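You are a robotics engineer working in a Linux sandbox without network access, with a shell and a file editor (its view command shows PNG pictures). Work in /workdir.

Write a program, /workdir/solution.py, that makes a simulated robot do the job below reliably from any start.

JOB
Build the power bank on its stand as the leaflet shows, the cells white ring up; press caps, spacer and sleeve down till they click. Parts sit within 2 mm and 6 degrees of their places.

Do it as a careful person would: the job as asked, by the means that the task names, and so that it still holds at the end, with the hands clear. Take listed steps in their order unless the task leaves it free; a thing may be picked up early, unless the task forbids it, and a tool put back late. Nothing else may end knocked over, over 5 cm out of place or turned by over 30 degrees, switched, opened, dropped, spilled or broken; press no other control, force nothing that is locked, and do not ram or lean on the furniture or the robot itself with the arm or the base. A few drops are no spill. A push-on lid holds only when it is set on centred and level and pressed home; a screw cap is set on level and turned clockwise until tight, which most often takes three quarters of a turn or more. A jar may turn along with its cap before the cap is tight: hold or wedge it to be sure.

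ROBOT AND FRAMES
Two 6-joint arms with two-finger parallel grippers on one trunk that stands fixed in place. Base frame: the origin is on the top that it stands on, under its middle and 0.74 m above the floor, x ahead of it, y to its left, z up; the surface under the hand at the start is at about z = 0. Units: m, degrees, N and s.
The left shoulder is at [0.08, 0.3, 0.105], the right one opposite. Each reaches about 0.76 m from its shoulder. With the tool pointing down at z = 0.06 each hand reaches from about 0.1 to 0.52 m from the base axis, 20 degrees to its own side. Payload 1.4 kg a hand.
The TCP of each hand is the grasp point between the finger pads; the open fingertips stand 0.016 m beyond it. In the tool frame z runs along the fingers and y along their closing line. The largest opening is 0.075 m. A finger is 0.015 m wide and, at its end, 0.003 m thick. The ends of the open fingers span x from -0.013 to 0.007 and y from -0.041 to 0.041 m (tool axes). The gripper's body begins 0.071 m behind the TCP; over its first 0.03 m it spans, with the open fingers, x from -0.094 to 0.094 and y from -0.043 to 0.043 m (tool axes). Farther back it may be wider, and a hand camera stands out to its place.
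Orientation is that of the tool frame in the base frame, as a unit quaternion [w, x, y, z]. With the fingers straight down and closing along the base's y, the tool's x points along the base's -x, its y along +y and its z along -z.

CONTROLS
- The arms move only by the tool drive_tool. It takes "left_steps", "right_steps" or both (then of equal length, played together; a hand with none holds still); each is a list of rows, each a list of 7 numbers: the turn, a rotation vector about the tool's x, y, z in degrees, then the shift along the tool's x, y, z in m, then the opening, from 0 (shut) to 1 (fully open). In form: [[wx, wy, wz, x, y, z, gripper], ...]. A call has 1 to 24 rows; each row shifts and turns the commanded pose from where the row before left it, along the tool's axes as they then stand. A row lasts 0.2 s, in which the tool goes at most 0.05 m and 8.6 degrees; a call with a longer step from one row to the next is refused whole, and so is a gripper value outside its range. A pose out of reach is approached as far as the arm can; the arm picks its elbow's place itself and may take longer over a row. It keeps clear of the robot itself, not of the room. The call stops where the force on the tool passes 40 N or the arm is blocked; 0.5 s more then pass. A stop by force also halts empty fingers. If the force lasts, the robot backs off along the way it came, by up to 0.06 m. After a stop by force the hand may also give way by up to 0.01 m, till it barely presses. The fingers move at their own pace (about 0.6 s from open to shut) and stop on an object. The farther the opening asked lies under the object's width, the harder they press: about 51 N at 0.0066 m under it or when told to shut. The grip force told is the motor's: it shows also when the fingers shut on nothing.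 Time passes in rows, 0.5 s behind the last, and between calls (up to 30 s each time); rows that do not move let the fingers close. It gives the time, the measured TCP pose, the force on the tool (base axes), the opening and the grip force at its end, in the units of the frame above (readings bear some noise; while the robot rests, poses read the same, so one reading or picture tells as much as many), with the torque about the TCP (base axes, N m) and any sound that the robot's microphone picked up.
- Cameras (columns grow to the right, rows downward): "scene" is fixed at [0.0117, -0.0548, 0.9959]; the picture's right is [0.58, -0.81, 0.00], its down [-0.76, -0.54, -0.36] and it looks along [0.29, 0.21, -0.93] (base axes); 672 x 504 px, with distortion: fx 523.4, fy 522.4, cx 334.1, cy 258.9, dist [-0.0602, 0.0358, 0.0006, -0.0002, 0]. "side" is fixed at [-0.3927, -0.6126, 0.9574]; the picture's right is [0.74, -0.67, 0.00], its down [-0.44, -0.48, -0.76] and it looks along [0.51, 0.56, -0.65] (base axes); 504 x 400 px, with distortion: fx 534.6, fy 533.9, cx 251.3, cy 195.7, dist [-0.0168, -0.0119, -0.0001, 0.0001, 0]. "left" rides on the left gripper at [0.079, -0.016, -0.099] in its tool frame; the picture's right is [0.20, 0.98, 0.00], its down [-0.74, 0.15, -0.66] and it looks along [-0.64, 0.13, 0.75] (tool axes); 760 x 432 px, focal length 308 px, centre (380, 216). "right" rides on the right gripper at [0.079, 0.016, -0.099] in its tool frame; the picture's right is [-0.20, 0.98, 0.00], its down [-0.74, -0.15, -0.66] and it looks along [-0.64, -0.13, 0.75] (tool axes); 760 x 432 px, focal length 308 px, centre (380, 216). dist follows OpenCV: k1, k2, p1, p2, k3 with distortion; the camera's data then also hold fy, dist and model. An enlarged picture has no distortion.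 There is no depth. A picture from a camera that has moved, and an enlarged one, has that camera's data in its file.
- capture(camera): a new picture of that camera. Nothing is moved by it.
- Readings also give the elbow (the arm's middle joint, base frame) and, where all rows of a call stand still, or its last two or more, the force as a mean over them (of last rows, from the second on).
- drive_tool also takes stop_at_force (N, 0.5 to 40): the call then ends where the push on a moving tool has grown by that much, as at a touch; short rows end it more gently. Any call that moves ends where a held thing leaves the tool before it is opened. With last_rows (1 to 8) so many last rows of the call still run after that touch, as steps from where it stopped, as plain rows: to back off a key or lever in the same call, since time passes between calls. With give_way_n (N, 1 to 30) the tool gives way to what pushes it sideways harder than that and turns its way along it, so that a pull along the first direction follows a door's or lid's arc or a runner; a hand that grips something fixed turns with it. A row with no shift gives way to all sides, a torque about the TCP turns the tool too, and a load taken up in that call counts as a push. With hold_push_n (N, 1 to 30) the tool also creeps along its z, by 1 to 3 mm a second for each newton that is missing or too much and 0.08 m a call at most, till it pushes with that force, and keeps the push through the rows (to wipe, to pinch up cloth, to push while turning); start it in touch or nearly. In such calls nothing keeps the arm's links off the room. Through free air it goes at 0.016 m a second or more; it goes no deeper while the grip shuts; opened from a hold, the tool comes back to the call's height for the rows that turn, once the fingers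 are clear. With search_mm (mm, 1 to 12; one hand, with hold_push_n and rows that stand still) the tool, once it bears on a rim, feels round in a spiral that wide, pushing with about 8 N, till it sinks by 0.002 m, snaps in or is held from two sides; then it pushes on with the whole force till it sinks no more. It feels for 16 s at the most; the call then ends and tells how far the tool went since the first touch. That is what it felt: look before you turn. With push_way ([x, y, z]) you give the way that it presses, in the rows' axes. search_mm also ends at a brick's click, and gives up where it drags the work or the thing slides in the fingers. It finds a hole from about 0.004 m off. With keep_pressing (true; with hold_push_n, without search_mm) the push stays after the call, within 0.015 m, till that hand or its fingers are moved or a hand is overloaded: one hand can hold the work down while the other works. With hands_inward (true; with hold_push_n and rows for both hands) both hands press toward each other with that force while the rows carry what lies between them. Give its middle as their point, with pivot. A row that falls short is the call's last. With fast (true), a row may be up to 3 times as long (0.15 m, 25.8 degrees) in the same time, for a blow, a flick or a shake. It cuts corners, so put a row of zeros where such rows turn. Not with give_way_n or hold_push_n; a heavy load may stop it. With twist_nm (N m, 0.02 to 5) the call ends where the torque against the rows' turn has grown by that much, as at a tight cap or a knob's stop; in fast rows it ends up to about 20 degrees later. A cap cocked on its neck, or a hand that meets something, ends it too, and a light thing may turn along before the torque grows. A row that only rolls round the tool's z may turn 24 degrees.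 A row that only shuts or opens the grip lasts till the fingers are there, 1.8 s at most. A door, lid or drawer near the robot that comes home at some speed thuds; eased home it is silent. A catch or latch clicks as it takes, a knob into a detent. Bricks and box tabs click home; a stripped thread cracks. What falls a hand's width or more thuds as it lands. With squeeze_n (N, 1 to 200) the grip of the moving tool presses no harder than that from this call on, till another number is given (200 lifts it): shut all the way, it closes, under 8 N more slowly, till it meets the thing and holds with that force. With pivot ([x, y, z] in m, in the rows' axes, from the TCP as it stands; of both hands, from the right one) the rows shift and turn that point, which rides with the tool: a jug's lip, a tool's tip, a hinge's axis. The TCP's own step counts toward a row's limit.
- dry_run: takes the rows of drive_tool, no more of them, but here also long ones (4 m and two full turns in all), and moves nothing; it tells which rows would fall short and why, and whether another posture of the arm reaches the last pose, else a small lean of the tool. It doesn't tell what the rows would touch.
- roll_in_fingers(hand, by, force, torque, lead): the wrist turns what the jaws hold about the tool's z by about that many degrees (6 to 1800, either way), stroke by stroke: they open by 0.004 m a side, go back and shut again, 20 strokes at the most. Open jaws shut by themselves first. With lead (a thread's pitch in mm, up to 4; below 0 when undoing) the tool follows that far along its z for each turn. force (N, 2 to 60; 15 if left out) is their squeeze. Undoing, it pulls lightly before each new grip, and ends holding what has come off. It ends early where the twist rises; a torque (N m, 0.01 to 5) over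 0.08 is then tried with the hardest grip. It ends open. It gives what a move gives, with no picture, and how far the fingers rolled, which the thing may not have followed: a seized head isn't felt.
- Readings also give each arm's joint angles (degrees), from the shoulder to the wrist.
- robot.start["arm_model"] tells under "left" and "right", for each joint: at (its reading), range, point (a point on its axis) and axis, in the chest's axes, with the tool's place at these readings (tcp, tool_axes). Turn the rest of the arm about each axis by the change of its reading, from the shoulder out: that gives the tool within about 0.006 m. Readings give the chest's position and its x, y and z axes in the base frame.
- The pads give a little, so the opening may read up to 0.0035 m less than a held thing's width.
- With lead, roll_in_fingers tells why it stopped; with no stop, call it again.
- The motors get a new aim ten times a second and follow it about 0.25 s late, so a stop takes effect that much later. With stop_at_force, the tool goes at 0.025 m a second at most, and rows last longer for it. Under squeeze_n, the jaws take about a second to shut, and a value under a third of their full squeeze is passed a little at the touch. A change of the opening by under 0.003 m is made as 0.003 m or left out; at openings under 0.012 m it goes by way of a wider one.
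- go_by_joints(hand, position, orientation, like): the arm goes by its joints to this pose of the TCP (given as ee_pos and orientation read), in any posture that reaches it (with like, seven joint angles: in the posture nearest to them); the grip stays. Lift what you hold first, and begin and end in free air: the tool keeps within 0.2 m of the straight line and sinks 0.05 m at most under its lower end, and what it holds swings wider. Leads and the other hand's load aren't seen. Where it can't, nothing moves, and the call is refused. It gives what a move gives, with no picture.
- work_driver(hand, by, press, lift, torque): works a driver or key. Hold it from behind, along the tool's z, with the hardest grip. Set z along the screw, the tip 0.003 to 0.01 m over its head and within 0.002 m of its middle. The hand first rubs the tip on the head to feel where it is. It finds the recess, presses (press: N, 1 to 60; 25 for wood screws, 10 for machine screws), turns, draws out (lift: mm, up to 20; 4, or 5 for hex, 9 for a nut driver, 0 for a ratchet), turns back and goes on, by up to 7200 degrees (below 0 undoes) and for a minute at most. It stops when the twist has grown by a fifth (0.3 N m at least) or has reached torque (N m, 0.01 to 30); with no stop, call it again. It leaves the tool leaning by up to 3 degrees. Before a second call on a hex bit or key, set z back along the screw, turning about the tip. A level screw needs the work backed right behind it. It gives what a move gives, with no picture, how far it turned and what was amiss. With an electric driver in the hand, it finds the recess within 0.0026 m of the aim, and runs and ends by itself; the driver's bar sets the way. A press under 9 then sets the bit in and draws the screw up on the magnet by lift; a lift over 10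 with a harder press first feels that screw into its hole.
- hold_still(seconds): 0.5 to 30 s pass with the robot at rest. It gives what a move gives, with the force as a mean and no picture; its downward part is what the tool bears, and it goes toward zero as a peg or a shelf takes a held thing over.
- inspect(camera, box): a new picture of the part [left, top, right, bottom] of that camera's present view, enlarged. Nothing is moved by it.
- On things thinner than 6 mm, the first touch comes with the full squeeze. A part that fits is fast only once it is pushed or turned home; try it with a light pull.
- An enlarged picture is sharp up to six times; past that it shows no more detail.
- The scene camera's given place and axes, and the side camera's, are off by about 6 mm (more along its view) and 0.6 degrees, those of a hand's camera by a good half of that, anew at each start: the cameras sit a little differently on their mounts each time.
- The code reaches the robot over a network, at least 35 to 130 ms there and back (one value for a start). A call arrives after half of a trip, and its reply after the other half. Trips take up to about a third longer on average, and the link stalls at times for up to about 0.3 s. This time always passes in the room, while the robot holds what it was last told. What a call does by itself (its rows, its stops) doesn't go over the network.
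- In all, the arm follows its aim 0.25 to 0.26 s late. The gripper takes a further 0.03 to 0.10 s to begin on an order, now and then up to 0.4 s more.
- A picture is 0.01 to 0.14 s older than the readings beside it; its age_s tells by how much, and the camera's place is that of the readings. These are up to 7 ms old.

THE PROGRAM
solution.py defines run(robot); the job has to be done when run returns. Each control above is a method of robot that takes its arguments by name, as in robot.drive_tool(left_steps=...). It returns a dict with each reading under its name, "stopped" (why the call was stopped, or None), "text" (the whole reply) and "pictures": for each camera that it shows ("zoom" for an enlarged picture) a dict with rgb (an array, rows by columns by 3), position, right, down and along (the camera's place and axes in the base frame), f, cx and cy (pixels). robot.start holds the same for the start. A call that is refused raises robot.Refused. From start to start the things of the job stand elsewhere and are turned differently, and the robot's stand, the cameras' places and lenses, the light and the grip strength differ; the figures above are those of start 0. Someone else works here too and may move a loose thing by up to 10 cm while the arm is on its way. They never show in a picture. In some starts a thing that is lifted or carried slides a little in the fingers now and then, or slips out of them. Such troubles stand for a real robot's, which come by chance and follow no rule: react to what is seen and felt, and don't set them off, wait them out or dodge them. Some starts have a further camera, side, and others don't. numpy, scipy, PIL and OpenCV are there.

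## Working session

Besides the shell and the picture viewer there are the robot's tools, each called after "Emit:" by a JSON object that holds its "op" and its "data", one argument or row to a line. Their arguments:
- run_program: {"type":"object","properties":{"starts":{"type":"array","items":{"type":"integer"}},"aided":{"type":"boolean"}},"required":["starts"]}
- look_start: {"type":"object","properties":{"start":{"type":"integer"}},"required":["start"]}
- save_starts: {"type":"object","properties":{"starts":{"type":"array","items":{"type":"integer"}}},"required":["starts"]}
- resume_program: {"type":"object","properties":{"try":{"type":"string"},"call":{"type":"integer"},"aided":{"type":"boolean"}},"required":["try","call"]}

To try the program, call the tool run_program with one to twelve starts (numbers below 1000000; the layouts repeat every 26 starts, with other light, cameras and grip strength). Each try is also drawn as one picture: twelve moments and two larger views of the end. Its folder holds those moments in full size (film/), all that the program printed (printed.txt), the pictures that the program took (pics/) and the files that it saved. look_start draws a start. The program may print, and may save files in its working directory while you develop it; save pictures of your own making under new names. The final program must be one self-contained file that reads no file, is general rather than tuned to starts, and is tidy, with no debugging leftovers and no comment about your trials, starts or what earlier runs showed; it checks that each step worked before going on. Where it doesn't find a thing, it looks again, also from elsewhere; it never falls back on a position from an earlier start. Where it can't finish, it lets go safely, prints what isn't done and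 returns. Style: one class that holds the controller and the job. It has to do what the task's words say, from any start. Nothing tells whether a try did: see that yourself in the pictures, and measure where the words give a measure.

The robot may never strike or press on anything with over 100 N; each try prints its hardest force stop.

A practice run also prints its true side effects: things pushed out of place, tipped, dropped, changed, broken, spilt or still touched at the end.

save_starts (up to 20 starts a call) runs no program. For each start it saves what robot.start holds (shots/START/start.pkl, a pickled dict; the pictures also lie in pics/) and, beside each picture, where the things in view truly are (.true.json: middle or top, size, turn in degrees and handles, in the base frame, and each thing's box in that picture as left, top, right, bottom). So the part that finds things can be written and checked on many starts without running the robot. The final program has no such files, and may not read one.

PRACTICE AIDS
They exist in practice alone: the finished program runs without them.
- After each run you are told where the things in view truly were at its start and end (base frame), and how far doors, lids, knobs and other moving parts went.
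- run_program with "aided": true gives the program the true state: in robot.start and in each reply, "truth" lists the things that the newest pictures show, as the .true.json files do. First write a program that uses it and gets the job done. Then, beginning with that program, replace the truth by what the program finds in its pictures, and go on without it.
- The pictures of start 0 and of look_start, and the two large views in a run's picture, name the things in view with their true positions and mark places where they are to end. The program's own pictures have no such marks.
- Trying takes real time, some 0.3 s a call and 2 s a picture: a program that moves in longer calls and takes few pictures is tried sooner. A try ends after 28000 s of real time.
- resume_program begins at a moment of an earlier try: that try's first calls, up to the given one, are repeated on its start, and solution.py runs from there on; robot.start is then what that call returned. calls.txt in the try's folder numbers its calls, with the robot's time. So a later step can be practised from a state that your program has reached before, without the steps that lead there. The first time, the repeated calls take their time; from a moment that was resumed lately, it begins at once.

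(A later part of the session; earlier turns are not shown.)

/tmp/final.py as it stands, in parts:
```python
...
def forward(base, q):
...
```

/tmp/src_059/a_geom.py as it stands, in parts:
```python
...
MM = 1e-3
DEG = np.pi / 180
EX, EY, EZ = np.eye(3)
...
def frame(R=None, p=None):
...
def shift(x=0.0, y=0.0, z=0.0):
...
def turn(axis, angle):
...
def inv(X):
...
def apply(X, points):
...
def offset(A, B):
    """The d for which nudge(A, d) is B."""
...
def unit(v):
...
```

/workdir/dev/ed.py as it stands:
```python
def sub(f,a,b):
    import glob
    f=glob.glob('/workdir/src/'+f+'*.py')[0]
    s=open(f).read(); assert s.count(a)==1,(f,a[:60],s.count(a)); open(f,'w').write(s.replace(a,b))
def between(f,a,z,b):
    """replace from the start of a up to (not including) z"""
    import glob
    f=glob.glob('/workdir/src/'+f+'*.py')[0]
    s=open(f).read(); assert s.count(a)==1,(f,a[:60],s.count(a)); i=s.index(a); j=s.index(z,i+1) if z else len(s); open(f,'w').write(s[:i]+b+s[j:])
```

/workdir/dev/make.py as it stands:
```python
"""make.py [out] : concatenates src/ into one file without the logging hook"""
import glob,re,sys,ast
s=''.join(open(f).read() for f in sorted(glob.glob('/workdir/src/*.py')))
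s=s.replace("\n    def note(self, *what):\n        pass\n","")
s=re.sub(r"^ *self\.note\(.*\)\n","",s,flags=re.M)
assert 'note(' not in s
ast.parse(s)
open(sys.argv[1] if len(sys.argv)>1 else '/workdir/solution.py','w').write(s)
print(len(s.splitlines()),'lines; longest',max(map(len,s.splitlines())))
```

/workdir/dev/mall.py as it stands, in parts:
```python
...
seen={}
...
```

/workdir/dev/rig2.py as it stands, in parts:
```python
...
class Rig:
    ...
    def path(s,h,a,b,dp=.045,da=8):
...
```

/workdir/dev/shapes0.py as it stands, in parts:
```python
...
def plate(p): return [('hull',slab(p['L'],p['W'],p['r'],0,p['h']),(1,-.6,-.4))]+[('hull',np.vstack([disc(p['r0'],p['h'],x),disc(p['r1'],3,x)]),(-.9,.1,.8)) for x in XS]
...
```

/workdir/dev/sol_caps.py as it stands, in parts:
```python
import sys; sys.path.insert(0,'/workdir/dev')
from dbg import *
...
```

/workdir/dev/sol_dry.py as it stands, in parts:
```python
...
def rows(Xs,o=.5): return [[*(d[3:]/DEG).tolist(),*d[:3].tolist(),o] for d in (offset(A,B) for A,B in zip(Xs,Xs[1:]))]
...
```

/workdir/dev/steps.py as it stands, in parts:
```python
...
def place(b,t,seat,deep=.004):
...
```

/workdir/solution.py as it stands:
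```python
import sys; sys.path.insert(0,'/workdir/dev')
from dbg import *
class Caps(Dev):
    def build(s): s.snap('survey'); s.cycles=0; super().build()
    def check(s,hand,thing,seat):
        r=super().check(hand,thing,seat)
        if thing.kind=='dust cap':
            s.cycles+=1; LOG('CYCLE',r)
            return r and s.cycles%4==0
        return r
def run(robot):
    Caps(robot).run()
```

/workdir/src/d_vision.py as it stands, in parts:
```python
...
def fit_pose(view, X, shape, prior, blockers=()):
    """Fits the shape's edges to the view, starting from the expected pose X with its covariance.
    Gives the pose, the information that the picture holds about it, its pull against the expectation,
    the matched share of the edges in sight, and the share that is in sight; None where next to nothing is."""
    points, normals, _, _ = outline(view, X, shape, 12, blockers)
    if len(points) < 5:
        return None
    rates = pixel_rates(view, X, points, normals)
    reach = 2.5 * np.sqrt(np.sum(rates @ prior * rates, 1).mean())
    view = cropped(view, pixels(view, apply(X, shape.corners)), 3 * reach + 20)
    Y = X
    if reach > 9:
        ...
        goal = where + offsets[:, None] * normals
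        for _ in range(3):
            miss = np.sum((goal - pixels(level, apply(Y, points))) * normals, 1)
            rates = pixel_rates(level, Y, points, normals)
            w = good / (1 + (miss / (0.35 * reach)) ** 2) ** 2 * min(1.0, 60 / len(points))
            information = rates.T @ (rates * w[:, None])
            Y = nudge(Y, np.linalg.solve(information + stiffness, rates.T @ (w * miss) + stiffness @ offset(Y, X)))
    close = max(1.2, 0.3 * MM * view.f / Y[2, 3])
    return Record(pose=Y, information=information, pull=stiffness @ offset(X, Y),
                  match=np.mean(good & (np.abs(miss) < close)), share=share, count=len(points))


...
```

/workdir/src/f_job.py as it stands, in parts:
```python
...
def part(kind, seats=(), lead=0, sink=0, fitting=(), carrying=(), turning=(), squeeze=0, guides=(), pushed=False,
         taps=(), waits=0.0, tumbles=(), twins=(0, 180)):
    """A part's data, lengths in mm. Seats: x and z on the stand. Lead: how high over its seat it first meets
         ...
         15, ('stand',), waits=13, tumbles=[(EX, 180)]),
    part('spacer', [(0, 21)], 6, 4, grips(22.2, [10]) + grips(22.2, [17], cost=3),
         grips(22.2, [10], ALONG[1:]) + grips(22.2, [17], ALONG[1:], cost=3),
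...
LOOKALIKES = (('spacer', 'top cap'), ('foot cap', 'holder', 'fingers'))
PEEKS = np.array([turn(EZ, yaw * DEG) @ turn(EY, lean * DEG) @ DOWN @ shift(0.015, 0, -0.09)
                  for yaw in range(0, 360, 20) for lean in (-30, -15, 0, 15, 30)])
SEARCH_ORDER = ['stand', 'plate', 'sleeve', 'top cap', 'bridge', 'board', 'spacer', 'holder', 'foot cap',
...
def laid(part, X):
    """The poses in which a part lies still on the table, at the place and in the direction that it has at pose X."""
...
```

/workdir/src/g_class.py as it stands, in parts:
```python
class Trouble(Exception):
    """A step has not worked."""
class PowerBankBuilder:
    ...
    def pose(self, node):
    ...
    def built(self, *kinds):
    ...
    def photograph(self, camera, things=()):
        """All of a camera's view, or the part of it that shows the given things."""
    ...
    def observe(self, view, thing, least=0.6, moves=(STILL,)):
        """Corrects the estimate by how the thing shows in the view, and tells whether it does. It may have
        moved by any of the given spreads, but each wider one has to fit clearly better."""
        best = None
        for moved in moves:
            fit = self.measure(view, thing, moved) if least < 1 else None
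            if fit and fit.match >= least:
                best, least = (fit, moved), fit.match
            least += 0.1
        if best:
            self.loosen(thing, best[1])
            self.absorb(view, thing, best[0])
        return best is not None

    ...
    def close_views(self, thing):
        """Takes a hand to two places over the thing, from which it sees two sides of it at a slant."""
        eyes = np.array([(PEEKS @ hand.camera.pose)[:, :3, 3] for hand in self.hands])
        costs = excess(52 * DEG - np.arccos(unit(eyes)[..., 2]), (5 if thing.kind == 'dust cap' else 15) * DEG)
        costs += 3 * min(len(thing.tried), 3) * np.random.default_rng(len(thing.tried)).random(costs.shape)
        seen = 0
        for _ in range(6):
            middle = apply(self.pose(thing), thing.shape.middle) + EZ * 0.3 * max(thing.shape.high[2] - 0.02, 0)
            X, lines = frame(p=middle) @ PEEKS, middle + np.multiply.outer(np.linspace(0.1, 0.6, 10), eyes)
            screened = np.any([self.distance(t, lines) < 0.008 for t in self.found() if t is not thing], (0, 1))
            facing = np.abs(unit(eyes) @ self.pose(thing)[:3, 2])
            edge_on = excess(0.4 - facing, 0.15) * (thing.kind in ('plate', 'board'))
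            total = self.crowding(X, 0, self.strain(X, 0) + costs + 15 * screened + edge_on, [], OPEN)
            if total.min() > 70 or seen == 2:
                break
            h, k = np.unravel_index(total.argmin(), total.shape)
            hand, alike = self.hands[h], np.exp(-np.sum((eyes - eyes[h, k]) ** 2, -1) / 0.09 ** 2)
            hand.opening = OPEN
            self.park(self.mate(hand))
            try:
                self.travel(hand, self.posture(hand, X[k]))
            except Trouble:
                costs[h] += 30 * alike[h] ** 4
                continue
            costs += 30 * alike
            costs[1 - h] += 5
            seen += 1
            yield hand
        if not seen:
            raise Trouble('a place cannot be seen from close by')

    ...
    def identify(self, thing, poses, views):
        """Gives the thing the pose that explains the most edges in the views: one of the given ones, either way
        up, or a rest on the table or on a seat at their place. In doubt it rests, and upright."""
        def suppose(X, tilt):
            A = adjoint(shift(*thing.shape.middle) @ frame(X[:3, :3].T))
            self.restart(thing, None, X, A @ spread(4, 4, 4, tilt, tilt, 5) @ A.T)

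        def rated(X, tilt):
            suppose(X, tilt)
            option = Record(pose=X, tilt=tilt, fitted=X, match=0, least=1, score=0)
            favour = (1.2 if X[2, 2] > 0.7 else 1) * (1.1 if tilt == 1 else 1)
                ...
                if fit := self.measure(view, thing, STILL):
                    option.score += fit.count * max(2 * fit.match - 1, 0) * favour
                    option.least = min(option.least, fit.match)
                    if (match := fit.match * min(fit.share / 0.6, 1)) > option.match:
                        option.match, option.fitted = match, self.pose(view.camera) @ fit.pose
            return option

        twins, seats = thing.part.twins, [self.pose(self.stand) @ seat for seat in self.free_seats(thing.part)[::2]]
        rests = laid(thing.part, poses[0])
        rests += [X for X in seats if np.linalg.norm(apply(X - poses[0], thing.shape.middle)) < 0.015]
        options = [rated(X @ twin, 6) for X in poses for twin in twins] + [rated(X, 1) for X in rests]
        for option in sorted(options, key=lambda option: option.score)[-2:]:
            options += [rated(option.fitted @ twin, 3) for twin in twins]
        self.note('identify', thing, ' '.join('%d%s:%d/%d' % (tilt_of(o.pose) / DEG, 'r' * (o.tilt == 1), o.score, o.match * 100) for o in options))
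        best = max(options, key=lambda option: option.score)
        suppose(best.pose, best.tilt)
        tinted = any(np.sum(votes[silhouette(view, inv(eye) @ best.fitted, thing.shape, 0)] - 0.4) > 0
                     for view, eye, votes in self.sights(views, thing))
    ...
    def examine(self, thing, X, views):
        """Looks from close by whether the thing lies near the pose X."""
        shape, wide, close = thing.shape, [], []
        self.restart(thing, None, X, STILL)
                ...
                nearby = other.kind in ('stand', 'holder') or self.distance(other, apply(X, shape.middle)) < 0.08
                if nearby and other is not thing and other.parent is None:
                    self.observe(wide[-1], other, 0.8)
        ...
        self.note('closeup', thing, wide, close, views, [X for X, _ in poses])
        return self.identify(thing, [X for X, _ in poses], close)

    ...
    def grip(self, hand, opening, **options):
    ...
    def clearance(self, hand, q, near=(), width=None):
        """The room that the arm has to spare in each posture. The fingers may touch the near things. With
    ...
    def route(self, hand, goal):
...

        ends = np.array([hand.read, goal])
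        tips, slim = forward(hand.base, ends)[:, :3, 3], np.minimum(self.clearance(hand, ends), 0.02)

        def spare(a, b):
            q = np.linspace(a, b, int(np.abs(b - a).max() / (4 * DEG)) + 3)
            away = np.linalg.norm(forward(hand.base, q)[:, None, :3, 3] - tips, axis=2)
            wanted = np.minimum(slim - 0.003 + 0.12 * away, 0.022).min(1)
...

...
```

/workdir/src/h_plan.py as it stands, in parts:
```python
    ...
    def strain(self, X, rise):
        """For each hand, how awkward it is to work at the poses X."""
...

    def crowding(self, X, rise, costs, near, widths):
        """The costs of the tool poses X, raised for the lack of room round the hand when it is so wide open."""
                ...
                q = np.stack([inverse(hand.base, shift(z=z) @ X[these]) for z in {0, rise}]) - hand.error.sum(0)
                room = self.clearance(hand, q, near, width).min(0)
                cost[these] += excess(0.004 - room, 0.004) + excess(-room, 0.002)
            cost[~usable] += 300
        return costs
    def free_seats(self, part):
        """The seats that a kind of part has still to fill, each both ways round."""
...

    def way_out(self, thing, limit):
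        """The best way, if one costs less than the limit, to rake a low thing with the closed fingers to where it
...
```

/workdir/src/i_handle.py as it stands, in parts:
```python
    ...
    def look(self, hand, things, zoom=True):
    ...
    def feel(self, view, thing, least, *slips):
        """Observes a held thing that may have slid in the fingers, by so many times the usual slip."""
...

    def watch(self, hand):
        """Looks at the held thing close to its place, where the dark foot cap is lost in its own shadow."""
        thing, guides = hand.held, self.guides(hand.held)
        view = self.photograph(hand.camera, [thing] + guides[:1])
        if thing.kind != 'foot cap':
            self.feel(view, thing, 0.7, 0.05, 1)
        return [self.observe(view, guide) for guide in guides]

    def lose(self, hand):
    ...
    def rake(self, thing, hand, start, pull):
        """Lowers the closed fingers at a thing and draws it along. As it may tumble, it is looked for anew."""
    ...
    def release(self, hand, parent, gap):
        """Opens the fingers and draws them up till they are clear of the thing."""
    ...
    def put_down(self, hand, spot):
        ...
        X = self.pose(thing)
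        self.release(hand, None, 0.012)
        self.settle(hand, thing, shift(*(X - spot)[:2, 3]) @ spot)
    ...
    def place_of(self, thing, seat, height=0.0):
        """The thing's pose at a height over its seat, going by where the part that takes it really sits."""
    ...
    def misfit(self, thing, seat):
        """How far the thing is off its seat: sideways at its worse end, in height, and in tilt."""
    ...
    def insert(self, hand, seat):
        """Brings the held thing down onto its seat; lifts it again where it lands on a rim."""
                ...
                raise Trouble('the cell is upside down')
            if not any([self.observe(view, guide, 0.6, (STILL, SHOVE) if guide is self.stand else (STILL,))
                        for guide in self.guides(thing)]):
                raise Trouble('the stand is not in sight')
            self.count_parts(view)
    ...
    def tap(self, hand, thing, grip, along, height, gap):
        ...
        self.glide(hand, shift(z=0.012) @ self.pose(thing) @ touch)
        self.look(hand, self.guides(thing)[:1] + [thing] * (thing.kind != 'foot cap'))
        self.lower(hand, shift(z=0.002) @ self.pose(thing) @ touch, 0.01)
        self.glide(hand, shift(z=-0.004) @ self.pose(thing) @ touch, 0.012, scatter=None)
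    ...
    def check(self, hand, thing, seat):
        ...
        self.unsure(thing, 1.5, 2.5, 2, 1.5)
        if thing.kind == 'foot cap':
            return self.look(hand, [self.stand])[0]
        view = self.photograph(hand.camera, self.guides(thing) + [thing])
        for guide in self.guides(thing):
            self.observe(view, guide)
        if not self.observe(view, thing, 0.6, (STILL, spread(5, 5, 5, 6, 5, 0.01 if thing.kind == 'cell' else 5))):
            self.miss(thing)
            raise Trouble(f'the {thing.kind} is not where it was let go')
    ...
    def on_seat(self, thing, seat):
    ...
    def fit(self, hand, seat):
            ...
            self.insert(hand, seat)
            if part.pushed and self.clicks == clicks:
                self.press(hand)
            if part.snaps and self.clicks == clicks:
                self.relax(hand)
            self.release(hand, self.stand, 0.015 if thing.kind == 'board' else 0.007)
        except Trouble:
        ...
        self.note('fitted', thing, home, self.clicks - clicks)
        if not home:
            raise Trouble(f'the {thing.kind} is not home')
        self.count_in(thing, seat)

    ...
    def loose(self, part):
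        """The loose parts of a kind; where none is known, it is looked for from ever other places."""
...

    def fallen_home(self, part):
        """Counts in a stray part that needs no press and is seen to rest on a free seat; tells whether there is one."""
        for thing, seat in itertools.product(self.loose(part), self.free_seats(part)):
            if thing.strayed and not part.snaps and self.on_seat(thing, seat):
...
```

```bash
cd /workdir; rm -rf /tmp/src_060; cp -r src /tmp/src_060; cat > /tmp/e.py <<'E'
import sys; sys.path.insert(0,'/workdir/dev')
from ed import *
sub('d','''    """Fits the shape's edges to the view, starting from the expected pose X with its covariance.
    Gives the pose, the information that the picture holds about it, its pull against the expectation,
    the matched share of the edges in sight, and the share that is in sight; None where next to nothing is."""''',
'''    """Fits the shape's edges to the view, starting from the expected pose X with its covariance. Gives the
    pose, the information that the picture holds about it, its pull against the expectation and the surprise in
    that, the matched share of the edges in sight, and the share that is in sight; None where next to nothing is."""''')
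sub('d','''    return Record(pose=Y, information=information, pull=stiffness @ offset(X, Y),
''','''    pull = stiffness @ offset(X, Y)
    return Record(pose=Y, information=information, pull=pull, surprise=pull @ offset(X, Y),
''')
sub('g','''        moved by any of the given spreads, but each wider one has to fit clearly better."""''',
'''        moved by any of the given spreads, but a wider one has to fit clearly better than a plausible narrow one."""''')
sub('g','''                best, least = (fit, moved), fit.match
''','''                best, least = (fit, moved), fit.match - 0.15 * (fit.surprise > 30)
''')
sub('i','''    def watch(self, hand):
        """Looks at the held thing close to its place, where the dark foot cap is lost in its own shadow."""
        thing, guides = hand.held, self.guides(hand.held)
        view = self.photograph(hand.camera, [thing] + guides[:1])
        if thing.kind != 'foot cap':
            self.feel(view, thing, 0.7, 0.05, 1)
        return [self.observe(view, guide) for guide in guides]
''','''    def find_place(self, view, thing):
        """Observes the parts that show the thing's place, and tells whether any is seen. The stand slides easily."""
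        return any([self.observe(view, guide, 0.6, (STILL, SHOVE) if guide is self.stand else (STILL,))
                    for guide in self.guides(thing)])

    def watch(self, hand):
        """Looks at the held thing close to its place, where the dark foot cap is lost in its own shadow."""
        thing = hand.held
        view = self.photograph(hand.camera, [thing] + self.guides(thing)[:1])
        if thing.kind != 'foot cap':
            self.feel(view, thing, 0.7, 0.05, 1)
        self.find_place(view, thing)
''')
sub('i','''            if not any([self.observe(view, guide, 0.6, (STILL, SHOVE) if guide is self.stand else (STILL,))
                        for guide in self.guides(thing)]):
''','''            if not self.find_place(view, thing):
''')
sub('i','''        self.look(hand, self.guides(thing)[:1] + [thing] * (thing.kind != 'foot cap'))
''','''        view = self.photograph(hand.camera, self.guides(thing)[:1] + [thing])
        self.find_place(view, thing)
        if thing.kind != 'foot cap':
            self.observe(view, thing)
''')
sub('i','''        if thing.kind == 'foot cap':
            return self.look(hand, [self.stand])[0]
        view = self.photograph(hand.camera, self.guides(thing) + [thing])
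        for guide in self.guides(thing):
            self.observe(view, guide)
''','''        view = self.photograph(hand.camera, self.guides(thing) + [thing])
        placed_well = self.find_place(view, thing)
        if thing.kind == 'foot cap':
            return placed_well
'''.replace('placed_well','in_sight'))
sub('i','''0.015 if thing.kind == 'board' else 0.007)''','''0.007 if thing.kind in ('foot cap', 'plate') else 0.018)''')
sub('i','''        self.release(hand, None, 0.012)''','''        self.release(hand, None, 0.015)''')
sub('i','''        if not home:
            raise Trouble(f'the {thing.kind} is not home')''','''        if not home:
            thing.strayed |= not part.snaps
            raise Trouble(f'the {thing.kind} is not home')''')
sub('i','''    def fallen_home(self, part):
        """Counts in a stray part that needs no press and is seen to rest on a free seat; tells whether there is one."""
''','''    def coax(self, part):
        """Rakes a part that lies askew in the foot cap, whose walls keep the fingers from its edges, to its seat."""
        for _ in range(3):
            thing = self.loose(part)[0]
            seat = min(self.free_seats(part), key=lambda seat: self.misfit(thing, seat)[0])
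            aside, _, tilt = self.misfit(thing, seat)
            if self.on_seat(thing, seat) or aside > 0.02 or tilt > 40 * DEG:
                return
            self.rake(thing, *self.way_in(thing, seat))

    def fallen_home(self, part):
        """Counts in a stray part that needs no press and is seen to rest on a free seat; tells whether there is one."""
        if part.kind == 'plate':
            self.coax(part)
''')
sub('h','''    def way_out(self, thing, limit):''','''    def way_in(self, plate, seat):
        """How to rake the plate, by whichever half is farther off, to its seat: hand, pose at the plate, and shift."""
        X, goal = self.pose(plate), self.place_of(plate, seat)
        half = max((plate.shape.middle + EX * x * MM for x in ROW[1::2]), key=lambda p: np.linalg.norm(apply(goal - X, p)))
        starts, way = frame(p=apply(X, half)) @ RAKES, apply(goal - X, half) * [1, 1, 0]
        costs = self.strain(starts, 0.03) + 30 * (1 + starts[:, 2, 2])
        costs = self.crowding(starts, 0.03, costs, [plate] + self.built(), 2 * MM)
        h, k = np.unravel_index(costs.argmin(), costs.shape)
        return self.hands[h], inv(X) @ starts[k], frame(p=way + 3 * MM * unit(way))

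    def way_out(self, thing, limit):''')
sub('h','''    def crowding(self, X, rise, costs, near, widths):''','''    def crowding(self, X, rise, costs, near, widths, margin=0.0):''')
sub('h','''                room = self.clearance(hand, q, near, width).min(0)
''','''                room = self.clearance(hand, q, near, width).min(0) - margin
''')
sub('g','''            total = self.crowding(X, 0, self.strain(X, 0) + costs + 15 * screened + edge_on, [], OPEN)''',
'''            total = self.crowding(X, 0, self.strain(X, 0) + costs + 15 * screened + edge_on, [], OPEN, 0.01)''')
sub('g','''        costs += 3 * min(len(thing.tried), 3)''','''        costs += 3 * (np.linalg.norm(PEEKS[:, :3, 3], axis=1) > 0.1)
        costs += 3 * min(len(thing.tried), 3)''')
sub('g','''            seen += 1
            yield hand
''','''            yield hand
            seen += np.linalg.norm(apply(self.pose(thing), thing.shape.middle) - middle) < 0.05
''')
sub('g','''        """Takes a hand to two places over the thing, from which it sees two sides of it at a slant."""''',
'''        """Takes a hand to two places over the thing, from which it sees two sides of it at a slant. A look
        doesn't count where it has shown the thing to be elsewhere."""''')
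sub('f','''PEEKS = np.array([turn(EZ, yaw * DEG) @ turn(EY, lean * DEG) @ DOWN @ shift(0.015, 0, -0.09)
                  for yaw in range(0, 360, 20) for lean in (-30, -15, 0, 15, 30)])''',
'''PEEKS = np.array([turn(EZ, yaw * DEG) @ turn(EY, lean * DEG) @ DOWN @ shift(*back) for yaw in range(0, 360, 20)
                  for lean in (-30, -15, 0, 15, 30) for back in ((0.015, 0, -0.09), (0.03, 0, -0.13))])''')
sub('g','''                if nearby and other is not thing and other.parent is None:''','''                if nearby and other is not thing and (other.parent is None or other.part.snaps):''')
sub('g','''        return self.identify(thing, [X for X, _ in poses], close)''','''        return self.identify(thing, [X for X, _ in poses], close[-2:])''')
sub('g','''        rests = laid(thing.part, poses[0])
''','''        rests, lowest = laid(thing.part, poses[0]), apply(poses[0], thing.shape.corners)[:, 2].min()
        rests += [shift(z=lowest) @ X for X in rests if lowest > 8 * MM]
''')
sub('g','''or a rest on the table or on a seat at their place.''','''or a rest on a level surface or on a seat at their place.''')
sub('g','''        tips, slim = forward(hand.base, ends)[:, :3, 3], np.minimum''','''        poses, slim = forward(hand.base, ends), np.minimum''')
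sub('g','''            away = np.linalg.norm(forward(hand.base, q)[:, None, :3, 3] - tips, axis=2)''','''            away = np.linalg.norm((forward(hand.base, q)[:, None] - poses) * [0.05, 0.05, 0.05, 1], axis=(2, 3))''')
E
python3 /tmp/e.py; grep -n "def apply" -A6 src/a_geom.py; grep -n "def rough_pose" -A32 src/d_vision.py; awk 'length>120{print FILENAME":"FNR}' src/*.py; cat dev/mall.py
```

```text
53:def apply(X, points):
54-    return np.asarray(points) @ X[:3, :3].T + X[:3, 3]
55-
56-
57-def nudge(X, d):
58-    """X shifted by d[:3] and turned by d[3:], both along its own axes."""
59-    return X @ frame(rot(d[3:]), d[:3])
126:def rough_pose(view, X, shape, prior, blockers):
127-    """The best match of the outline among poses that the prior allows, and the step of that search in pixels."""
128-    middle = (shape.low + shape.high) / 2
129-    rates = pixel_rates(view, X, np.tile(middle, (2, 1)), np.eye(2))
130-    scatter = rates @ prior @ rates.T
131-    reach = min(3 * np.sqrt(np.linalg.eigvalsh(scatter)[-1]) + 3, 300)
132-    factor = max(1.0, reach / 18)
133-    small = shrunk(view, factor)
134-    smooth = cv2.GaussianBlur(small.image, (0, 0), 0.9)
135-    slopes = [cv2.Sobel(smooth, -1, 1, 0) / -8, cv2.Sobel(smooth, -1, 0, 1) / -8]
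136-    span = np.arange(-round(reach / factor), round(reach / factor) + 1)
137-    moves = np.stack(np.meshgrid(span, span), -1).reshape(-1, 2)
138-    unlikely = 0.02 * np.sum(moves @ np.linalg.inv(scatter / factor ** 2 + np.eye(2)) * moves, 1)
139-    toward = unit(X[:3, :3].T @ apply(X, middle))
140-    radius = (shape.high - shape.low)[:2].max() / 2 * small.f / X[2, 3]
141-
142-    def tries(sigma):
143-        count = min(int(2.5 * sigma * radius / 2 + 0.5), 5)
144-        return np.linspace(-2.5 * sigma, 2.5 * sigma, 2 * count + 1) if count else [0.0]
145-
146-    best = (-np.inf, X, moves[0] * 0)
147-    variances, axes = np.linalg.eigh(prior[3:, 3:])
148-    for angle, scale in itertools.product(tries(np.sqrt(variances[-1])),
149-                                          tries(np.sqrt(toward @ prior[:3, :3] @ toward) / X[2, 3])):
150-        Y = nudge(X, np.r_[toward * scale * X[2, 3], axes[:, -1] * angle])
151-        points, normals, weights, _ = outline(small, Y, shape, max(2, radius / 9), blockers)
152-        if len(points) < 6:
153-            continue
154-        where = pixels(small, apply(Y, points))[:, None] + moves
155-        score = np.zeros(len(moves))
156-        for w in np.unique(weights, axis=0):
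157-            these = np.all(weights == w, 1)
158-            fall = sum(sample(slope @ w.astype(np.float32), where[these]) * normals[these, k, None]
src/g_class.py:448
src/h_plan.py:146
from mock import *
import collections
seen={}
for p in sorted(glob.glob('runs/0[45]*/state_survey.pkl')): seen[int(p.split('start')[1].split('/')[0])%26]=p
for k in sorted(seen)[int(sys.argv[1])::2]:
    b=mock(seen[k]); N=collections.Counter(); note=b.note; C=[]
    def n(w,*a):
        N[w]+=1; note(w,*a)
        if w=='plan' and a[0].effort>10: C.append('%s %.0f'%(a[0].thing.kind,a[0].effort))
    b.note=n
    try: b.build()
    except Exception as e: print(k,repr(e)[:80])
    print(k,seen[k].split('/')[1],b.robot.n,{w:N[w] for w in('plan','WAYOUT','TROUBLE','meeting') if N[w]},C,flush=True)
```

```bash
cd /workdir; n=$(grep -n "spacer is not home" runs/060_start151/log.txt | head -1 | cut -d: -f1); sed -n "$((n-42)),$((n))p" runs/060_start151/log.txt | cut -c1-140 | grep -v route; grep -n "TROUBLE\|fitted" runs/060_start151/log.txt | head -12
```

```text
184 press 12.00 18.00 59.51
185 press 16.00 21.40 59.09
186 press 20.00 26.50 58.22
187 press 24.00 27.90 57.79
   TEXT every row is in reach
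189 press 28.00 31.20 56.24
   TEXT every row is in reach
191 press 32.00 35.60 55.88
   TEXT every row is in reach
193 press 36.00 38.70 55.88
   TEXT every row is in reach
196    mv l 6 t209 d [-0.0 -1.4 -5.8 7.2 -0.0 -0.0] miss [0.02 -0.17 0.36 -0.08 -0.10 -0.08] F [0.0 0.2 -0.8]
   TEXT every row is in reach
200    mv l 7 t215 d [-0.1 -3.4 6.8 -2.9 0.3 0.0] miss [-0.18 -0.20 -0.01 0.22 -0.05 0.06] F [0.9 0.4 0.2]
201 observe stand left f456 OK m0.73 s0.60 [0.3 0.2 0.1 0.1 -0.1 -0.3]
201 observe spacer left f456 OK m1.00 s0.57 [-0.3 0.1 -0.1 0.1 0.1 -0.3]
   TEXT every row is in reach
203    mv l 5 t217 d [0.0 0.7 1.9 -2.6 0.1 0.2] miss [-0.03 0.05 -0.04 -0.11 -0.02 -0.04] F [0.4 0.2 1.4]
203 lowered [-0.56 -0.16 0.09 0.02 -0.08 -0.01]
   TEXT every row is in reach
205    mv l 5 t219 d [0.0 0.3 1.2 -1.4 0.0 0.0] miss [0.07 -0.02 -0.95 1.19 -0.02 -0.14] F [-0.4 -0.1 6.6]
   TEXT every row is in reach
207 press 4.00 11.40 60.88
   TEXT every row is in reach
209 press 8.00 15.10 60.55
   TEXT every row is in reach
211 press 12.00 20.60 60.55
   TEXT every row is in reach
213 press 16.00 24.10 59.78
   TEXT every row is in reach
215 press 20.00 27.50 58.86
   TEXT every row is in reach
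217 press 24.00 29.50 57.52
   TEXT every row is in reach
219 press 28.00 33.90 57.10
   TEXT every row is in reach
221 press 32.00 38.00 56.86
   TEXT every row is in reach
   TEXT every row is in reach
225    mv l 6 t231 d [-0.1 -1.3 -5.9 7.3 -0.0 -0.1] miss [0.25 0.05 -0.09 -0.06 -0.10 0.05] F [-0.3 0.7 -1.4]
   TEXT every row is in reach
227 fitted spacer False 0
227 TROUBLE the spacer is not home
196:104 fitted foot cap True 1
231:125 fitted plate True 0
349:227 fitted spacer False 0
350:227 TROUBLE the spacer is not home
423:276 fitted spacer False 0
424:276 TROUBLE the spacer is not home
515:333 fitted spacer False 0
516:333 TROUBLE the spacer is not home
622:400 fitted spacer True 1
678:427 fitted cell True 0
762:457 fitted cell True 0
829:488 fitted cell True 0
```

```bash
cd /workdir; export OMP_NUM_THREADS=1; sed -n '236,622p' runs/060_start151/log.txt | grep "misfit\|align\|press\|TROUBLE\|PLAN\|heard\|stopped\|width\|fitted\|observe stand left" | awk '/press/{p=$0; if(!f){print; f=1}; next} {if(f){print p; f=0}; print}' | cut -c1-130 | head -70; grep -h "fitted spacer" runs/05[0-9]*/log.txt runs/060*/log.txt | cut -d' ' -f2- | sort | uniq -c
```

```text
132 width spacer 21.70
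136 observe stand left f307 OK m0.91 s0.60 [0.7 0.5 -0.1 -0.1 0.1 0.4]
139 observe stand left f425 OK m0.91 s0.34 [0.1 -1.3 -0.6 -0.1 -0.2 -0.0]
139 align spacer [0.15 -1.42 -0.00 -0.11 -0.26 -0.34] 1.71
142 observe stand left f425 OK m0.77 s0.40 [0.4 0.3 -0.1 -0.0 -0.1 -0.1]
142 align spacer [0.25 -0.58 -0.00 -0.24 -0.26 0.04] 0.67
144 misfit spacer [-1.8 -0.5 3.0 -0.4 1.0 0.3] F [0.6]
146 misfit spacer [-1.9 -0.5 2.0 -0.4 1.4 0.3] F [5.2]
147 observe stand left f425 OK m0.80 s0.48 [-0.2 0.3 -0.2 0.1 -0.1 0.0]
147 misfit spacer [-2.2 -0.2 2.1 -0.4 1.5 0.4] F [5.2]
149 press 4.00 8.50 47.09
167 press 40.00 36.80 42.09
176 observe stand left f490 OK m0.77 s0.56 [0.5 -0.1 0.2 0.1 -0.0 0.0]
176 misfit spacer [-1.8 -0.4 2.1 0.1 1.4 0.3] F []
179 observe stand left f499 OK m0.80 s0.47 [-0.5 0.9 -0.0 0.1 0.0 -0.2]
182 press 4.00 9.40 59.94
193 press 36.00 38.70 55.88
201 observe stand left f456 OK m0.73 s0.60 [0.3 0.2 0.1 0.1 -0.1 -0.3]
207 press 4.00 11.40 60.88
221 press 32.00 38.00 56.86
227 fitted spacer False 0
227 TROUBLE the spacer is not home
241 PLAN spacer [229 279 23] tilt 2 left w22 skew [0 0] tip [0 0 11] lean -22 roll 0 cost 2.5 seat 0/-1
247 width spacer 21.70
251 observe stand left f307 OK m0.96 s0.57 [-0.5 0.7 0.3 -0.3 -0.1 -0.5]
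253 observe stand left f395 OK m0.92 s0.42 [1.7 -1.6 -0.3 0.1 -0.3 0.5]
253 align spacer [0.93 -2.69 -0.00 -0.38 -0.64 -0.41] 3.17
255 observe stand left f395 OK m0.86 s0.36 [0.3 -0.6 0.2 -0.0 -0.1 0.3]
255 align spacer [-0.13 0.08 -0.00 0.07 -0.21 -0.10] 0.21
256 misfit spacer [-1.1 -0.5 3.3 -0.0 0.8 -0.2] F [2.1]
257 misfit spacer [-2.2 -0.8 2.6 -0.1 1.7 -0.2] F [5.2]
258 misfit spacer [-2.5 -0.8 2.5 -0.1 2.5 -0.2] F [6.8]
259 misfit spacer [-2.7 -0.5 2.4 -0.1 3.4 -0.1] F [9.7]
260 observe stand left f378 OK m0.84 s0.42 [-0.3 0.5 0.0 -0.1 -0.0 0.1]
260 misfit spacer [-2.9 -0.0 2.0 -0.1 2.9 -0.1] F [9.7]
261 press 4.00 12.10 47.43
271 press 44.00 34.80 41.07
   TEXT stopped in row 2 (left hand): the force on the tool passed its limit at 52 N (the readings are from after the stop); the c
276 observe stand left f429 OK m0.81 s0.58 [-0.7 -0.8 0.7 0.0 0.1 0.3]
276 misfit spacer [-3.6 -0.2 1.8 0.1 1.7 -0.2] F []
276 fitted spacer False 0
276 TROUBLE the spacer is not home
290 PLAN spacer [228 279 23] tilt 2 left w22 skew [0 0] tip [0 0 11] lean -12 roll -0 cost 12.3 seat 0/-1
296 width spacer 21.70
300 observe stand left f307 OK m0.96 s0.54 [-0.8 1.7 0.0 -0.1 -0.1 -0.7]
302 observe stand left f412 OK m0.90 s0.38 [1.3 -1.1 -0.3 -0.0 -0.3 0.5]
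302 align spacer [1.16 -1.06 -0.00 -0.38 0.32 0.01] 1.58
304 observe stand left f412 OK m0.76 s0.41 [-0.3 0.6 0.4 0.0 0.1 0.1]
304 align spacer [1.13 0.19 -0.00 0.14 0.28 -0.29] 1.21
306 observe stand left f412 OK m0.76 s0.43 [0.1 0.4 0.2 -0.0 0.0 -0.0]
306 align spacer [0.65 -0.67 -0.00 0.16 0.43 0.24] 1.08
308 observe stand left f412 OK m0.89 s0.38 [0.2 -0.7 0.2 0.0 -0.0 0.2]
308 align spacer [-0.27 -1.21 -0.00 0.08 0.74 -0.21] 1.41
310 observe stand left f412 OK m0.88 s0.38 [-0.1 -0.5 -0.1 0.1 0.0 0.2]
310 align spacer [-0.38 -0.95 -0.00 0.09 0.75 0.01] 1.03
312 observe stand left f412 OK m0.73 s0.41 [-0.3 -0.0 0.0 0.0 0.1 0.1]
312 align spacer [0.02 -0.66 -0.00 0.11 0.76 0.19] 0.82
313 misfit spacer [-1.9 -1.3 3.3 0.1 1.9 0.1] F [-0.5]
314 misfit spacer [-2.7 -0.7 2.6 0.2 2.9 0.2] F [4.3]
315 misfit spacer [-3.3 -1.3 1.9 0.0 3.8 0.1] F [7.4]
316 observe stand left f402 OK m0.78 s0.46 [-0.3 0.7 0.1 0.1 0.1 -0.0]
316 misfit spacer [-3.3 -0.7 1.7 0.1 2.9 0.2] F [7.4]
317 press 4.00 9.50 48.18
328 press 48.00 36.40 37.05
333 observe stand left f439 OK m0.86 s0.56 [-1.1 -0.1 0.6 0.0 0.2 -0.1]
333 misfit spacer [-3.5 -0.2 1.3 0.6 1.5 0.2] F []
333 fitted spacer False 0
333 TROUBLE the spacer is not home
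346 PLAN spacer [228 279 22] tilt 2 left w22 skew [0 0] tip [0 0 10] lean -2 roll 1 cost 18.9 seat 0/-1
355 width spacer 21.70
     10 fitted spacer False 0
     61 fitted spacer True 1
```

```bash
cd /workdir; cat > /tmp/st4.py <<'E'
import re,glob,sys,numpy as np
kind=sys.argv[1]; rows=[]
for f in sorted(glob.glob('/workdir/runs/0[4-6][0-9]*/log.txt')):
    seq=[];al=None;pr=0
    for l in open(f):
        m=re.match(r'(\d+) align %s \[(.*?)\]'%kind,l)
        if m: al=[float(x) for x in m[2].split()]; seq=[]; pr=0; sn=None
        m=re.match(r'(\d+) misfit %s \[(.*?)\] F \[(.+)\]'%kind,l)
        if m: seq.append([float(x) for x in m[2].split()]+[float(m[3])])
        if ' press ' in l: pr+=1
        m=re.match(r'(\d+) fitted %s (\w+)'%kind,l)
        if m and seq: rows.append((f.split('/')[-2],m[2],al,seq[0],seq[-1],pr)); seq=[]
print(len(rows))
for r in rows:
    if r[1]=='False' or abs(r[4][0])>float(sys.argv[2]): print(r[0],r[1],np.round(r[2][:2],1),r[3],r[4],r[5])
G=np.array([r[4] for r in rows if r[1]=='True']); print('good |x|',np.percentile(abs(G[:,0]),[50,90,99]),'|y|',np.percentile(abs(G[:,1]),[50,90,99]),'z',np.percentile(G[:,2],[5,50,95]),'presses',np.percentile([r[5] for r in rows if r[1]=='True'],[50,90,99]))
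E
python3 /tmp/st4.py spacer 1.7
```

```text
90
053_start73 False [-0.2 -0.6] [-2.5, -1.3, 2.4, -0.1, 1.5, -0.2, -0.2] [-2.5, -0.7, 2.6, 0.0, 1.4, -0.1, -0.2] 11
053_start73 False [ 0.4 -0.4] [-0.1, -0.4, 2.2, 0.1, 0.6, 0.3, 1.4] [-0.0, -0.3, 2.2, 0.0, 0.5, 0.3, 1.4] 13
053_start73 False [ 0.5 -0.4] [0.0, -1.0, 2.2, -0.2, 0.9, 0.1, 2.5] [0.0, -0.4, 2.3, -0.1, 0.9, 0.1, 2.5] 12
053_start74 False [-0.7 -0. ] [-2.3, 0.9, 3.9, 0.9, 0.7, 0.3, 2.8] [-1.7, 1.4, 3.1, 2.3, 0.6, 0.5, 8.9] 8
055_start100 False [0.1 0. ] [-0.3, -0.3, 3.1, -1.5, 0.5, 0.6, 1.6] [-0.5, -0.0, 2.7, -3.4, 1.1, 0.5, 9.2] 7
055_start101 False [ 0.4 -0.2] [0.1, -0.1, 2.6, -0.3, 0.2, 0.2, -0.2] [-0.1, -0.8, 1.9, -0.5, 0.4, 0.1, 3.3] 14
055_start97 True [-0.6 -0. ] [-1.8, 0.3, 2.4, 0.3, 0.3, -0.1, 1.7] [-1.9, 0.5, 2.5, 0.3, 0.3, -0.1, 1.7] 11
055_start99 False [ 0.  -0.1] [0.5, -0.7, 1.9, -0.0, 0.9, -0.3, 1.1] [0.1, -0.3, 1.9, -0.0, 0.9, -0.2, 1.1] 14
060_start151 False [ 0.2 -0.6] [-1.8, -0.5, 3.0, -0.4, 1.0, 0.3, 0.6] [-2.2, -0.2, 2.1, -0.4, 1.5, 0.4, 5.2] 27
060_start151 False [-0.1  0.1] [-1.1, -0.5, 3.3, -0.0, 0.8, -0.2, 2.1] [-2.9, -0.0, 2.0, -0.1, 2.9, -0.1, 9.7] 11
060_start151 False [ 0.  -0.7] [-1.9, -1.3, 3.3, 0.1, 1.9, 0.1, -0.5] [-3.3, -0.7, 1.7, 0.1, 2.9, 0.2, 7.4] 12
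good |x| [0.3   0.8   1.663] |y| [0.1   0.4   1.842] z [1.295 2.    3.005] presses [ 4.    6.   10.21]
```

```bash
cd /workdir; for r in 055_start99 055_start101 055_start100; do echo == $r; awk '/fitted plate True/{p=1} p{print} /fitted spacer True/{exit}' runs/$r/log.txt | grep "misfit spacer\|press\|TROUBLE\|heard\|stopped\|fitted\|PLAN" | awk '/press/{s=s" "$3"/"$4"/"$5; next} {if(s){print "   P"s; s=""}; print}' | cut -c1-260 | head -22; done
```

```text
== 055_start99
112 fitted plate True 0
112 PLAN spacer [152 91 -0] tilt 0 left w22 skew [0 0] tip [0 0 10] lean -0 roll -0 cost 0.0 seat 0/-1
120 TROUBLE injected drop
146 PLAN spacer [166 103 1] tilt 0 left w22 skew [0 0] tip [0 0 11] lean -20 roll -0 cost 2.2 seat 0/-1
164 misfit spacer [-2.5 -1.1 3.0 -0.2 1.5 -0.1] F [2.0]
165 misfit spacer [-4.3 -0.5 1.6 -0.1 2.4 -0.0] F [4.5]
166 misfit spacer [-4.0 -0.2 1.7 -0.1 2.2 0.0] F [4.5]
175 misfit spacer [0.5 -0.7 1.9 -0.0 0.9 -0.3] F [1.1]
176 misfit spacer [0.1 -0.3 1.9 -0.0 0.9 -0.2] F [1.1]
   P 4.00/3.40/47.56 8.00/5.60/47.11 12.00/9.30/46.84 16.00/13.00/46.11 20.00/17.50/45.89 24.00/18.70/45.51 28.00/22.20/44.68 32.00/24.10/44.57 36.00/27.30/44.46 40.00/30.00/43.63 44.00/30.30/42.26 48.00/31.90/40.66 52.00/32.00/38.28 56.00/34.90/37.46
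   TEXT stopped in row 2 (left hand): the force on the tool passed its limit at 42 N (the readings are from after the stop); the commanded pose is now the measured one
195 misfit spacer [0.1 -0.1 1.5 0.5 0.1 -0.2] F []
195 fitted spacer False 0
195 TROUBLE the spacer is not home
369 TROUBLE no plate is in sight
545 TROUBLE no plate is in sight
712 TROUBLE no plate is in sight
== 055_start101
321 fitted plate True 0
321 PLAN spacer [469 197 -0] tilt 0 left w22 skew [0 0] tip [0 0 11] lean 20 roll -0 cost 5.6 seat 0/-1
333 TROUBLE injected drop
353 PLAN spacer [319 131 25] tilt 1 left w22 skew [0 0] tip [0 0 11] lean -21 roll -0 cost 3.6 seat 0/-1
366 misfit spacer [0.1 -0.1 2.6 -0.3 0.2 0.2] F [-0.2]
367 misfit spacer [0.5 -0.4 2.6 -0.3 0.2 0.1] F [1.0]
368 misfit spacer [-0.1 -0.8 1.9 -0.5 0.4 0.1] F [3.3]
369 misfit spacer [-0.1 -0.8 1.9 -0.5 0.4 0.1] F [3.3]
   P 5.37/5.90/48.19 10.74/8.20/48.12 16.11/10.30/47.03 21.48/12.50/46.45 26.85/17.50/46.24 32.22/20.30/45.92 37.59/21.70/45.45 42.96/24.80/44.39 48.33/27.20/44.18 53.70/29.50/43.98 59.08/32.30/42.86 64.45/33.10/40.61 69.82/35.20/40.53 75.19/36.60/39.45
388 misfit spacer [0.3 0.0 1.5 0.9 -0.0 -0.3] F []
388 fitted spacer False 0
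388 TROUBLE the spacer is not home
408 PLAN spacer [311 148 22] tilt 0 left w22 skew [0 0] tip [0 0 11] lean -20 roll -0 cost 3.3 seat 0/1
424 misfit spacer [-1.2 0.8 2.2 0.2 -0.2 -0.1] F [-0.7]
425 misfit spacer [-0.3 0.5 1.8 0.2 -0.3 0.0] F [-0.7]
   P 5.12/2.20/47.62 10.25/8.60/46.80 15.37/11.90/46.35 20.49/15.70/46.06
   TEXT heard: snap
   P 25.61/18.80/45.43
433 fitted spacer True 1
== 055_start100
109 fitted plate True 0
109 PLAN spacer [274 99 -0] tilt 0 left w22 skew [0 0] tip [0 0 10] lean -0 roll -0 cost 0.1 seat 0/1
119 TROUBLE injected drop
142 PLAN spacer [291 353 0] tilt 0 left w22 skew [0 0] tip [0 0 11] lean -10 roll -0 cost 1.9 seat 0/-1
164 misfit spacer [-0.3 -0.3 3.1 -1.5 0.5 0.6] F [1.6]
166 misfit spacer [-0.2 -0.8 2.7 -2.2 0.8 0.5] F [4.2]
168 misfit spacer [-0.6 -0.2 2.6 -2.8 0.9 0.6] F [7.3]
170 misfit spacer [-0.4 -0.4 2.3 -3.6 1.1 0.6] F [9.2]
171 misfit spacer [-0.5 -0.0 2.7 -3.4 1.1 0.5] F [9.2]
   P 4.00/10.80/48.52 8.00/16.20/47.79 12.00/18.20/47.04 16.00/23.20/45.96 20.00/26.50/44.91 24.00/30.00/44.75 28.00/34.40/44.42
   TEXT stopped in row 2 (left hand): the force on the tool passed its limit at 42 N (the readings are from after the stop); the commanded pose is now the measured one
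185 misfit spacer [-0.0 0.3 1.9 -0.5 -0.4 -0.3] F []
185 fitted spacer False 0
185 TROUBLE the spacer is not home
209 PLAN spacer [215 344 23] tilt 1 left w22 skew [0 0] tip [0 0 11] lean 10 roll -1 cost 1.3 seat 0/-1
235 misfit spacer [0.9 -1.6 3.7 -1.0 0.1 0.6] F [2.1]
237 misfit spacer [1.0 -0.4 2.2 -1.6 0.0 0.4] F [2.4]
238 misfit spacer [0.7 -0.1 2.4 -1.5 -0.0 0.4] F [2.4]
   P 4.00/5.00/48.40 8.00/9.40/48.14 12.00/13.90/46.57
   TEXT heard: snap
   P 16.00/17.90/45.19
251 fitted spacer True 1
```

```bash
cd /workdir; cat > /tmp/e.py <<'E'
import sys; sys.path.insert(0,'/workdir/dev')
from ed import *
sub('f',"part('spacer', [(0, 21)], 6, 4,","part('spacer', [(0, 21)], 4, 2,")
sub('h','''        half = max((plate.shape.middle + EX * x * MM for x in ROW[1::2]), key=lambda p: np.linalg.norm(apply(goal - X, p)))
''','''        half = max(plate.shape.middle + np.outer(ROW[1::2] * MM, EX), key=lambda p: np.linalg.norm(apply(goal - X, p)))
''')
E
python3 /tmp/e.py; sed -n 420,423p src/g_class.py;  sed -n 448p src/g_class.py; show(){ n=$(grep -n "$2" runs/$1/log.txt | head -1 | cut -d: -f1); sed -n "$((n-$3)),$((n))p" runs/$1/log.txt | grep "misfit\|press\|TROUBLE\|heard\|stopped\|fitted\|PLAN\|align\|width" | awk '/press/{s=s" "$3"/"$4"/"$5; next} {if(s){print "   P"s; s=""}; print}' | cut -c1-260; }; echo == 130; show 060_start130 "sleeve is not home" 60; echo; show 060_start130 "dust cap does not go in" 75; echo == 154; show 060_start154 "cell is not home" 60
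```

```text
        return points[:, 2].min() < 0.022 or min(gaps) < 0.012

    def identify(self, thing, poses, views):
        """Gives the thing the pose that explains the most edges in the views: one of the given ones, either way
        self.note('identify', thing, ' '.join('%d%s:%d/%d' % (tilt_of(o.pose) / DEG, 'r' * (o.tilt == 1), o.score, o.match * 100) for o in options))
== 130
309 width sleeve 29.00
316 align sleeve [-1.63 1.35 0.00 -0.29 -0.36 -0.58] 2.46
318 align sleeve [-0.94 0.99 -0.00 -0.35 -0.56 -0.25] 1.52
320 align sleeve [-0.64 -0.09 -0.00 -0.58 -0.61 -0.09] 0.66
321 misfit sleeve [-0.0 -0.6 65.0 0.5 -0.2 -0.0] F [0.7]
322 misfit sleeve [-0.1 -0.6 65.2 0.4 -0.2 -0.0] F [0.7]
   P 4.90/13.00/83.93 9.80/16.70/83.85 14.70/19.80/83.29 19.60/21.30/82.02 24.50/21.90/78.84 29.40/22.20/75.52 34.30/23.60/72.60 39.20/23.00/67.63 44.10/23.90/63.39 49.00/24.20/57.70 53.90/28.20/57.70 58.80/32.60/55.75 63.69/37.40/55.88
342 misfit sleeve [0.9 0.3 0.1 0.6 -0.4 -0.1] F []
342 fitted sleeve False 0
342 TROUBLE the sleeve is not home

474 align dust cap [0.46 0.68 0.00 0.68 -0.12 1.48] 0.98
476 align dust cap [-0.35 0.22 0.00 0.08 0.14 0.74] 0.47
477 misfit dust cap [-1.3 -0.8 4.6 -0.2 0.2 0.8] F [2.7]
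478 misfit dust cap [-1.0 -0.6 4.3 -1.0 0.2 0.7] F [6.7]
479 misfit dust cap [-1.1 -0.4 4.0 -1.5 0.1 0.7] F [8.4]
480 misfit dust cap [-0.9 -0.1 4.2 -1.3 0.2 0.6] F [8.4]
486 align dust cap [-0.55 0.57 -0.00 -0.02 -0.19 -0.34] 0.82
488 align dust cap [0.97 0.39 0.00 0.98 -0.76 0.56] 1.07
490 align dust cap [-0.63 -0.05 -0.00 0.64 -0.20 0.57] 0.64
491 misfit dust cap [-0.5 0.1 4.1 0.3 -0.2 0.6] F [3.2]
492 misfit dust cap [-1.2 -0.5 4.2 -0.2 -0.0 0.6] F [3.9]
493 misfit dust cap [-1.4 -1.0 4.1 -1.3 0.0 0.5] F [7.3]
494 misfit dust cap [-1.2 -1.0 3.5 -2.0 0.5 0.1] F [8.3]
495 misfit dust cap [-0.5 -0.3 3.6 -1.8 0.4 -0.1] F [8.3]
501 align dust cap [1.98 -0.71 -0.00 -0.18 -0.50 -0.13] 2.11
503 align dust cap [-0.17 1.64 -0.00 0.88 -0.00 0.66] 1.73
505 align dust cap [-0.28 0.38 0.00 0.19 -0.03 0.02] 0.47
506 misfit dust cap [-0.2 -0.2 3.6 -0.5 -0.0 0.0] F [2.5]
507 misfit dust cap [-0.9 -0.7 3.8 -1.0 0.2 0.0] F [4.1]
508 misfit dust cap [-0.9 -0.6 3.2 -1.6 0.3 -0.2] F [6.3]
509 misfit dust cap [-0.9 -1.0 3.3 -2.5 0.3 -0.3] F [8.1]
510 misfit dust cap [-0.5 -0.3 3.5 -2.3 0.4 -0.4] F [8.1]
511 TROUBLE the dust cap does not go in
== 154
279 align cell [-0.92 -5.91 0.00 -0.28 0.71 -0.55] 5.98
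281 align cell [1.17 0.63 0.00 0.45 0.74 2.78] 1.33
283 align cell [0.61 -0.84 0.00 -0.65 1.05 5.63] 1.03
285 align cell [0.50 -0.26 0.00 -0.60 1.15 5.99] 0.56
286 misfit cell [0.7 -1.0 17.7 -0.7 1.5 5.9] F [-0.2]
287 misfit cell [0.7 -1.0 13.5 -0.8 1.9 5.9] F [-0.8]
288 misfit cell [0.7 -0.2 14.3 -0.8 1.8 6.0] F [-0.8]
292 misfit cell [3.7 -0.7 -0.2 0.1 -1.8 -0.0] F []
292 fitted cell False 0
292 TROUBLE the cell is not home
```

```bash
cd /workdir; export OMP_NUM_THREADS=1; cat > /tmp/e.py <<'E'
import sys; sys.path.insert(0,'/workdir/dev')
from ed import *
sub('i','''            if part.pushed and self.clicks == clicks:
''','''            if part.pushed and self.clicks == clicks:
                self.grip(hand, 0, squeeze_n=45)
''')
E
python3 /tmp/e.py; awk '/sleeve is not home/{p=1} p{print} /fitted sleeve True/{exit}' runs/060_start130/log.txt | grep "press\|PLAN\|heard\|fitted\|TROUBLE" | cut -c1-120; python3 dev/make.py /tmp/chk.py; (python3 dev/mall.py 0 > /tmp/m0.txt 2>&1 & python3 dev/mall.py 1 > /tmp/m1.txt 2>&1; wait); cat /tmp/m0.txt /tmp/m1.txt | grep -v "^[a-z ]*: " | cut -c1-170 | sort -n; cat /tmp/m0.txt /tmp/m1.txt | grep "^[a-z ]*: " | sort | uniq -c
```

```text
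342 TROUBLE the sleeve is not home
355 PLAN sleeve [276 111 20] tilt 0 left w29 skew [0 0] tip [0 0 34] lean 10 roll 0 cost 1.1 seat 0/1
374 press 4.94 11.10 67.95
   TEXT heard: snap
375 press 9.89 14.30 66.85
378 fitted sleeve True 1
2661 lines; longest 120
0 056_start104 309 {'plan': 15} ['bridge 11']
1 056_start105 335 {'plan': 14} []
2 056_start106 381 {'plan': 16} []
3 058_start107 298 {'plan': 14} []
4 054_start82 323 {'plan': 15} []
5 056_start135 300 {'plan': 14, 'WAYOUT': 1} ['dust cap 30']
5 AttributeError("'Fake' object has no attribute 'capture'")
6 059_start136 338 {'plan': 14} []
7 059_start137 311 {'plan': 15} []
8 059_start138 328 {'plan': 14} []
9 059_start139 343 {'plan': 14} []
10 059_start140 301 {'plan': 14} []
11 059_start141 322 {'plan': 14} []
12 059_start142 325 {'plan': 14} []
13 059_start143 334 {'plan': 14} []
14 059_start144 335 {'plan': 15} []
15 059_start145 308 {'plan': 14} []
16 059_start146 313 {'plan': 14} []
17 059_start147 316 {'plan': 14} []
18 058_start122 353 {'plan': 15} []
19 055_start97 292 {'plan': 14} []
20 055_start98 318 {'plan': 14} []
21 057_start125 302 {'plan': 15} []
22 056_start126 194 {'plan': 8, 'TROUBLE': 1} []
22 AttributeError("'Fake' object has no attribute 'capture'")
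23 055_start101 328 {'plan': 16} []
24 055_start102 340 {'plan': 16} []
25 056_start129 339 {'plan': 15} []
      1 cell: the cell does not go in
```

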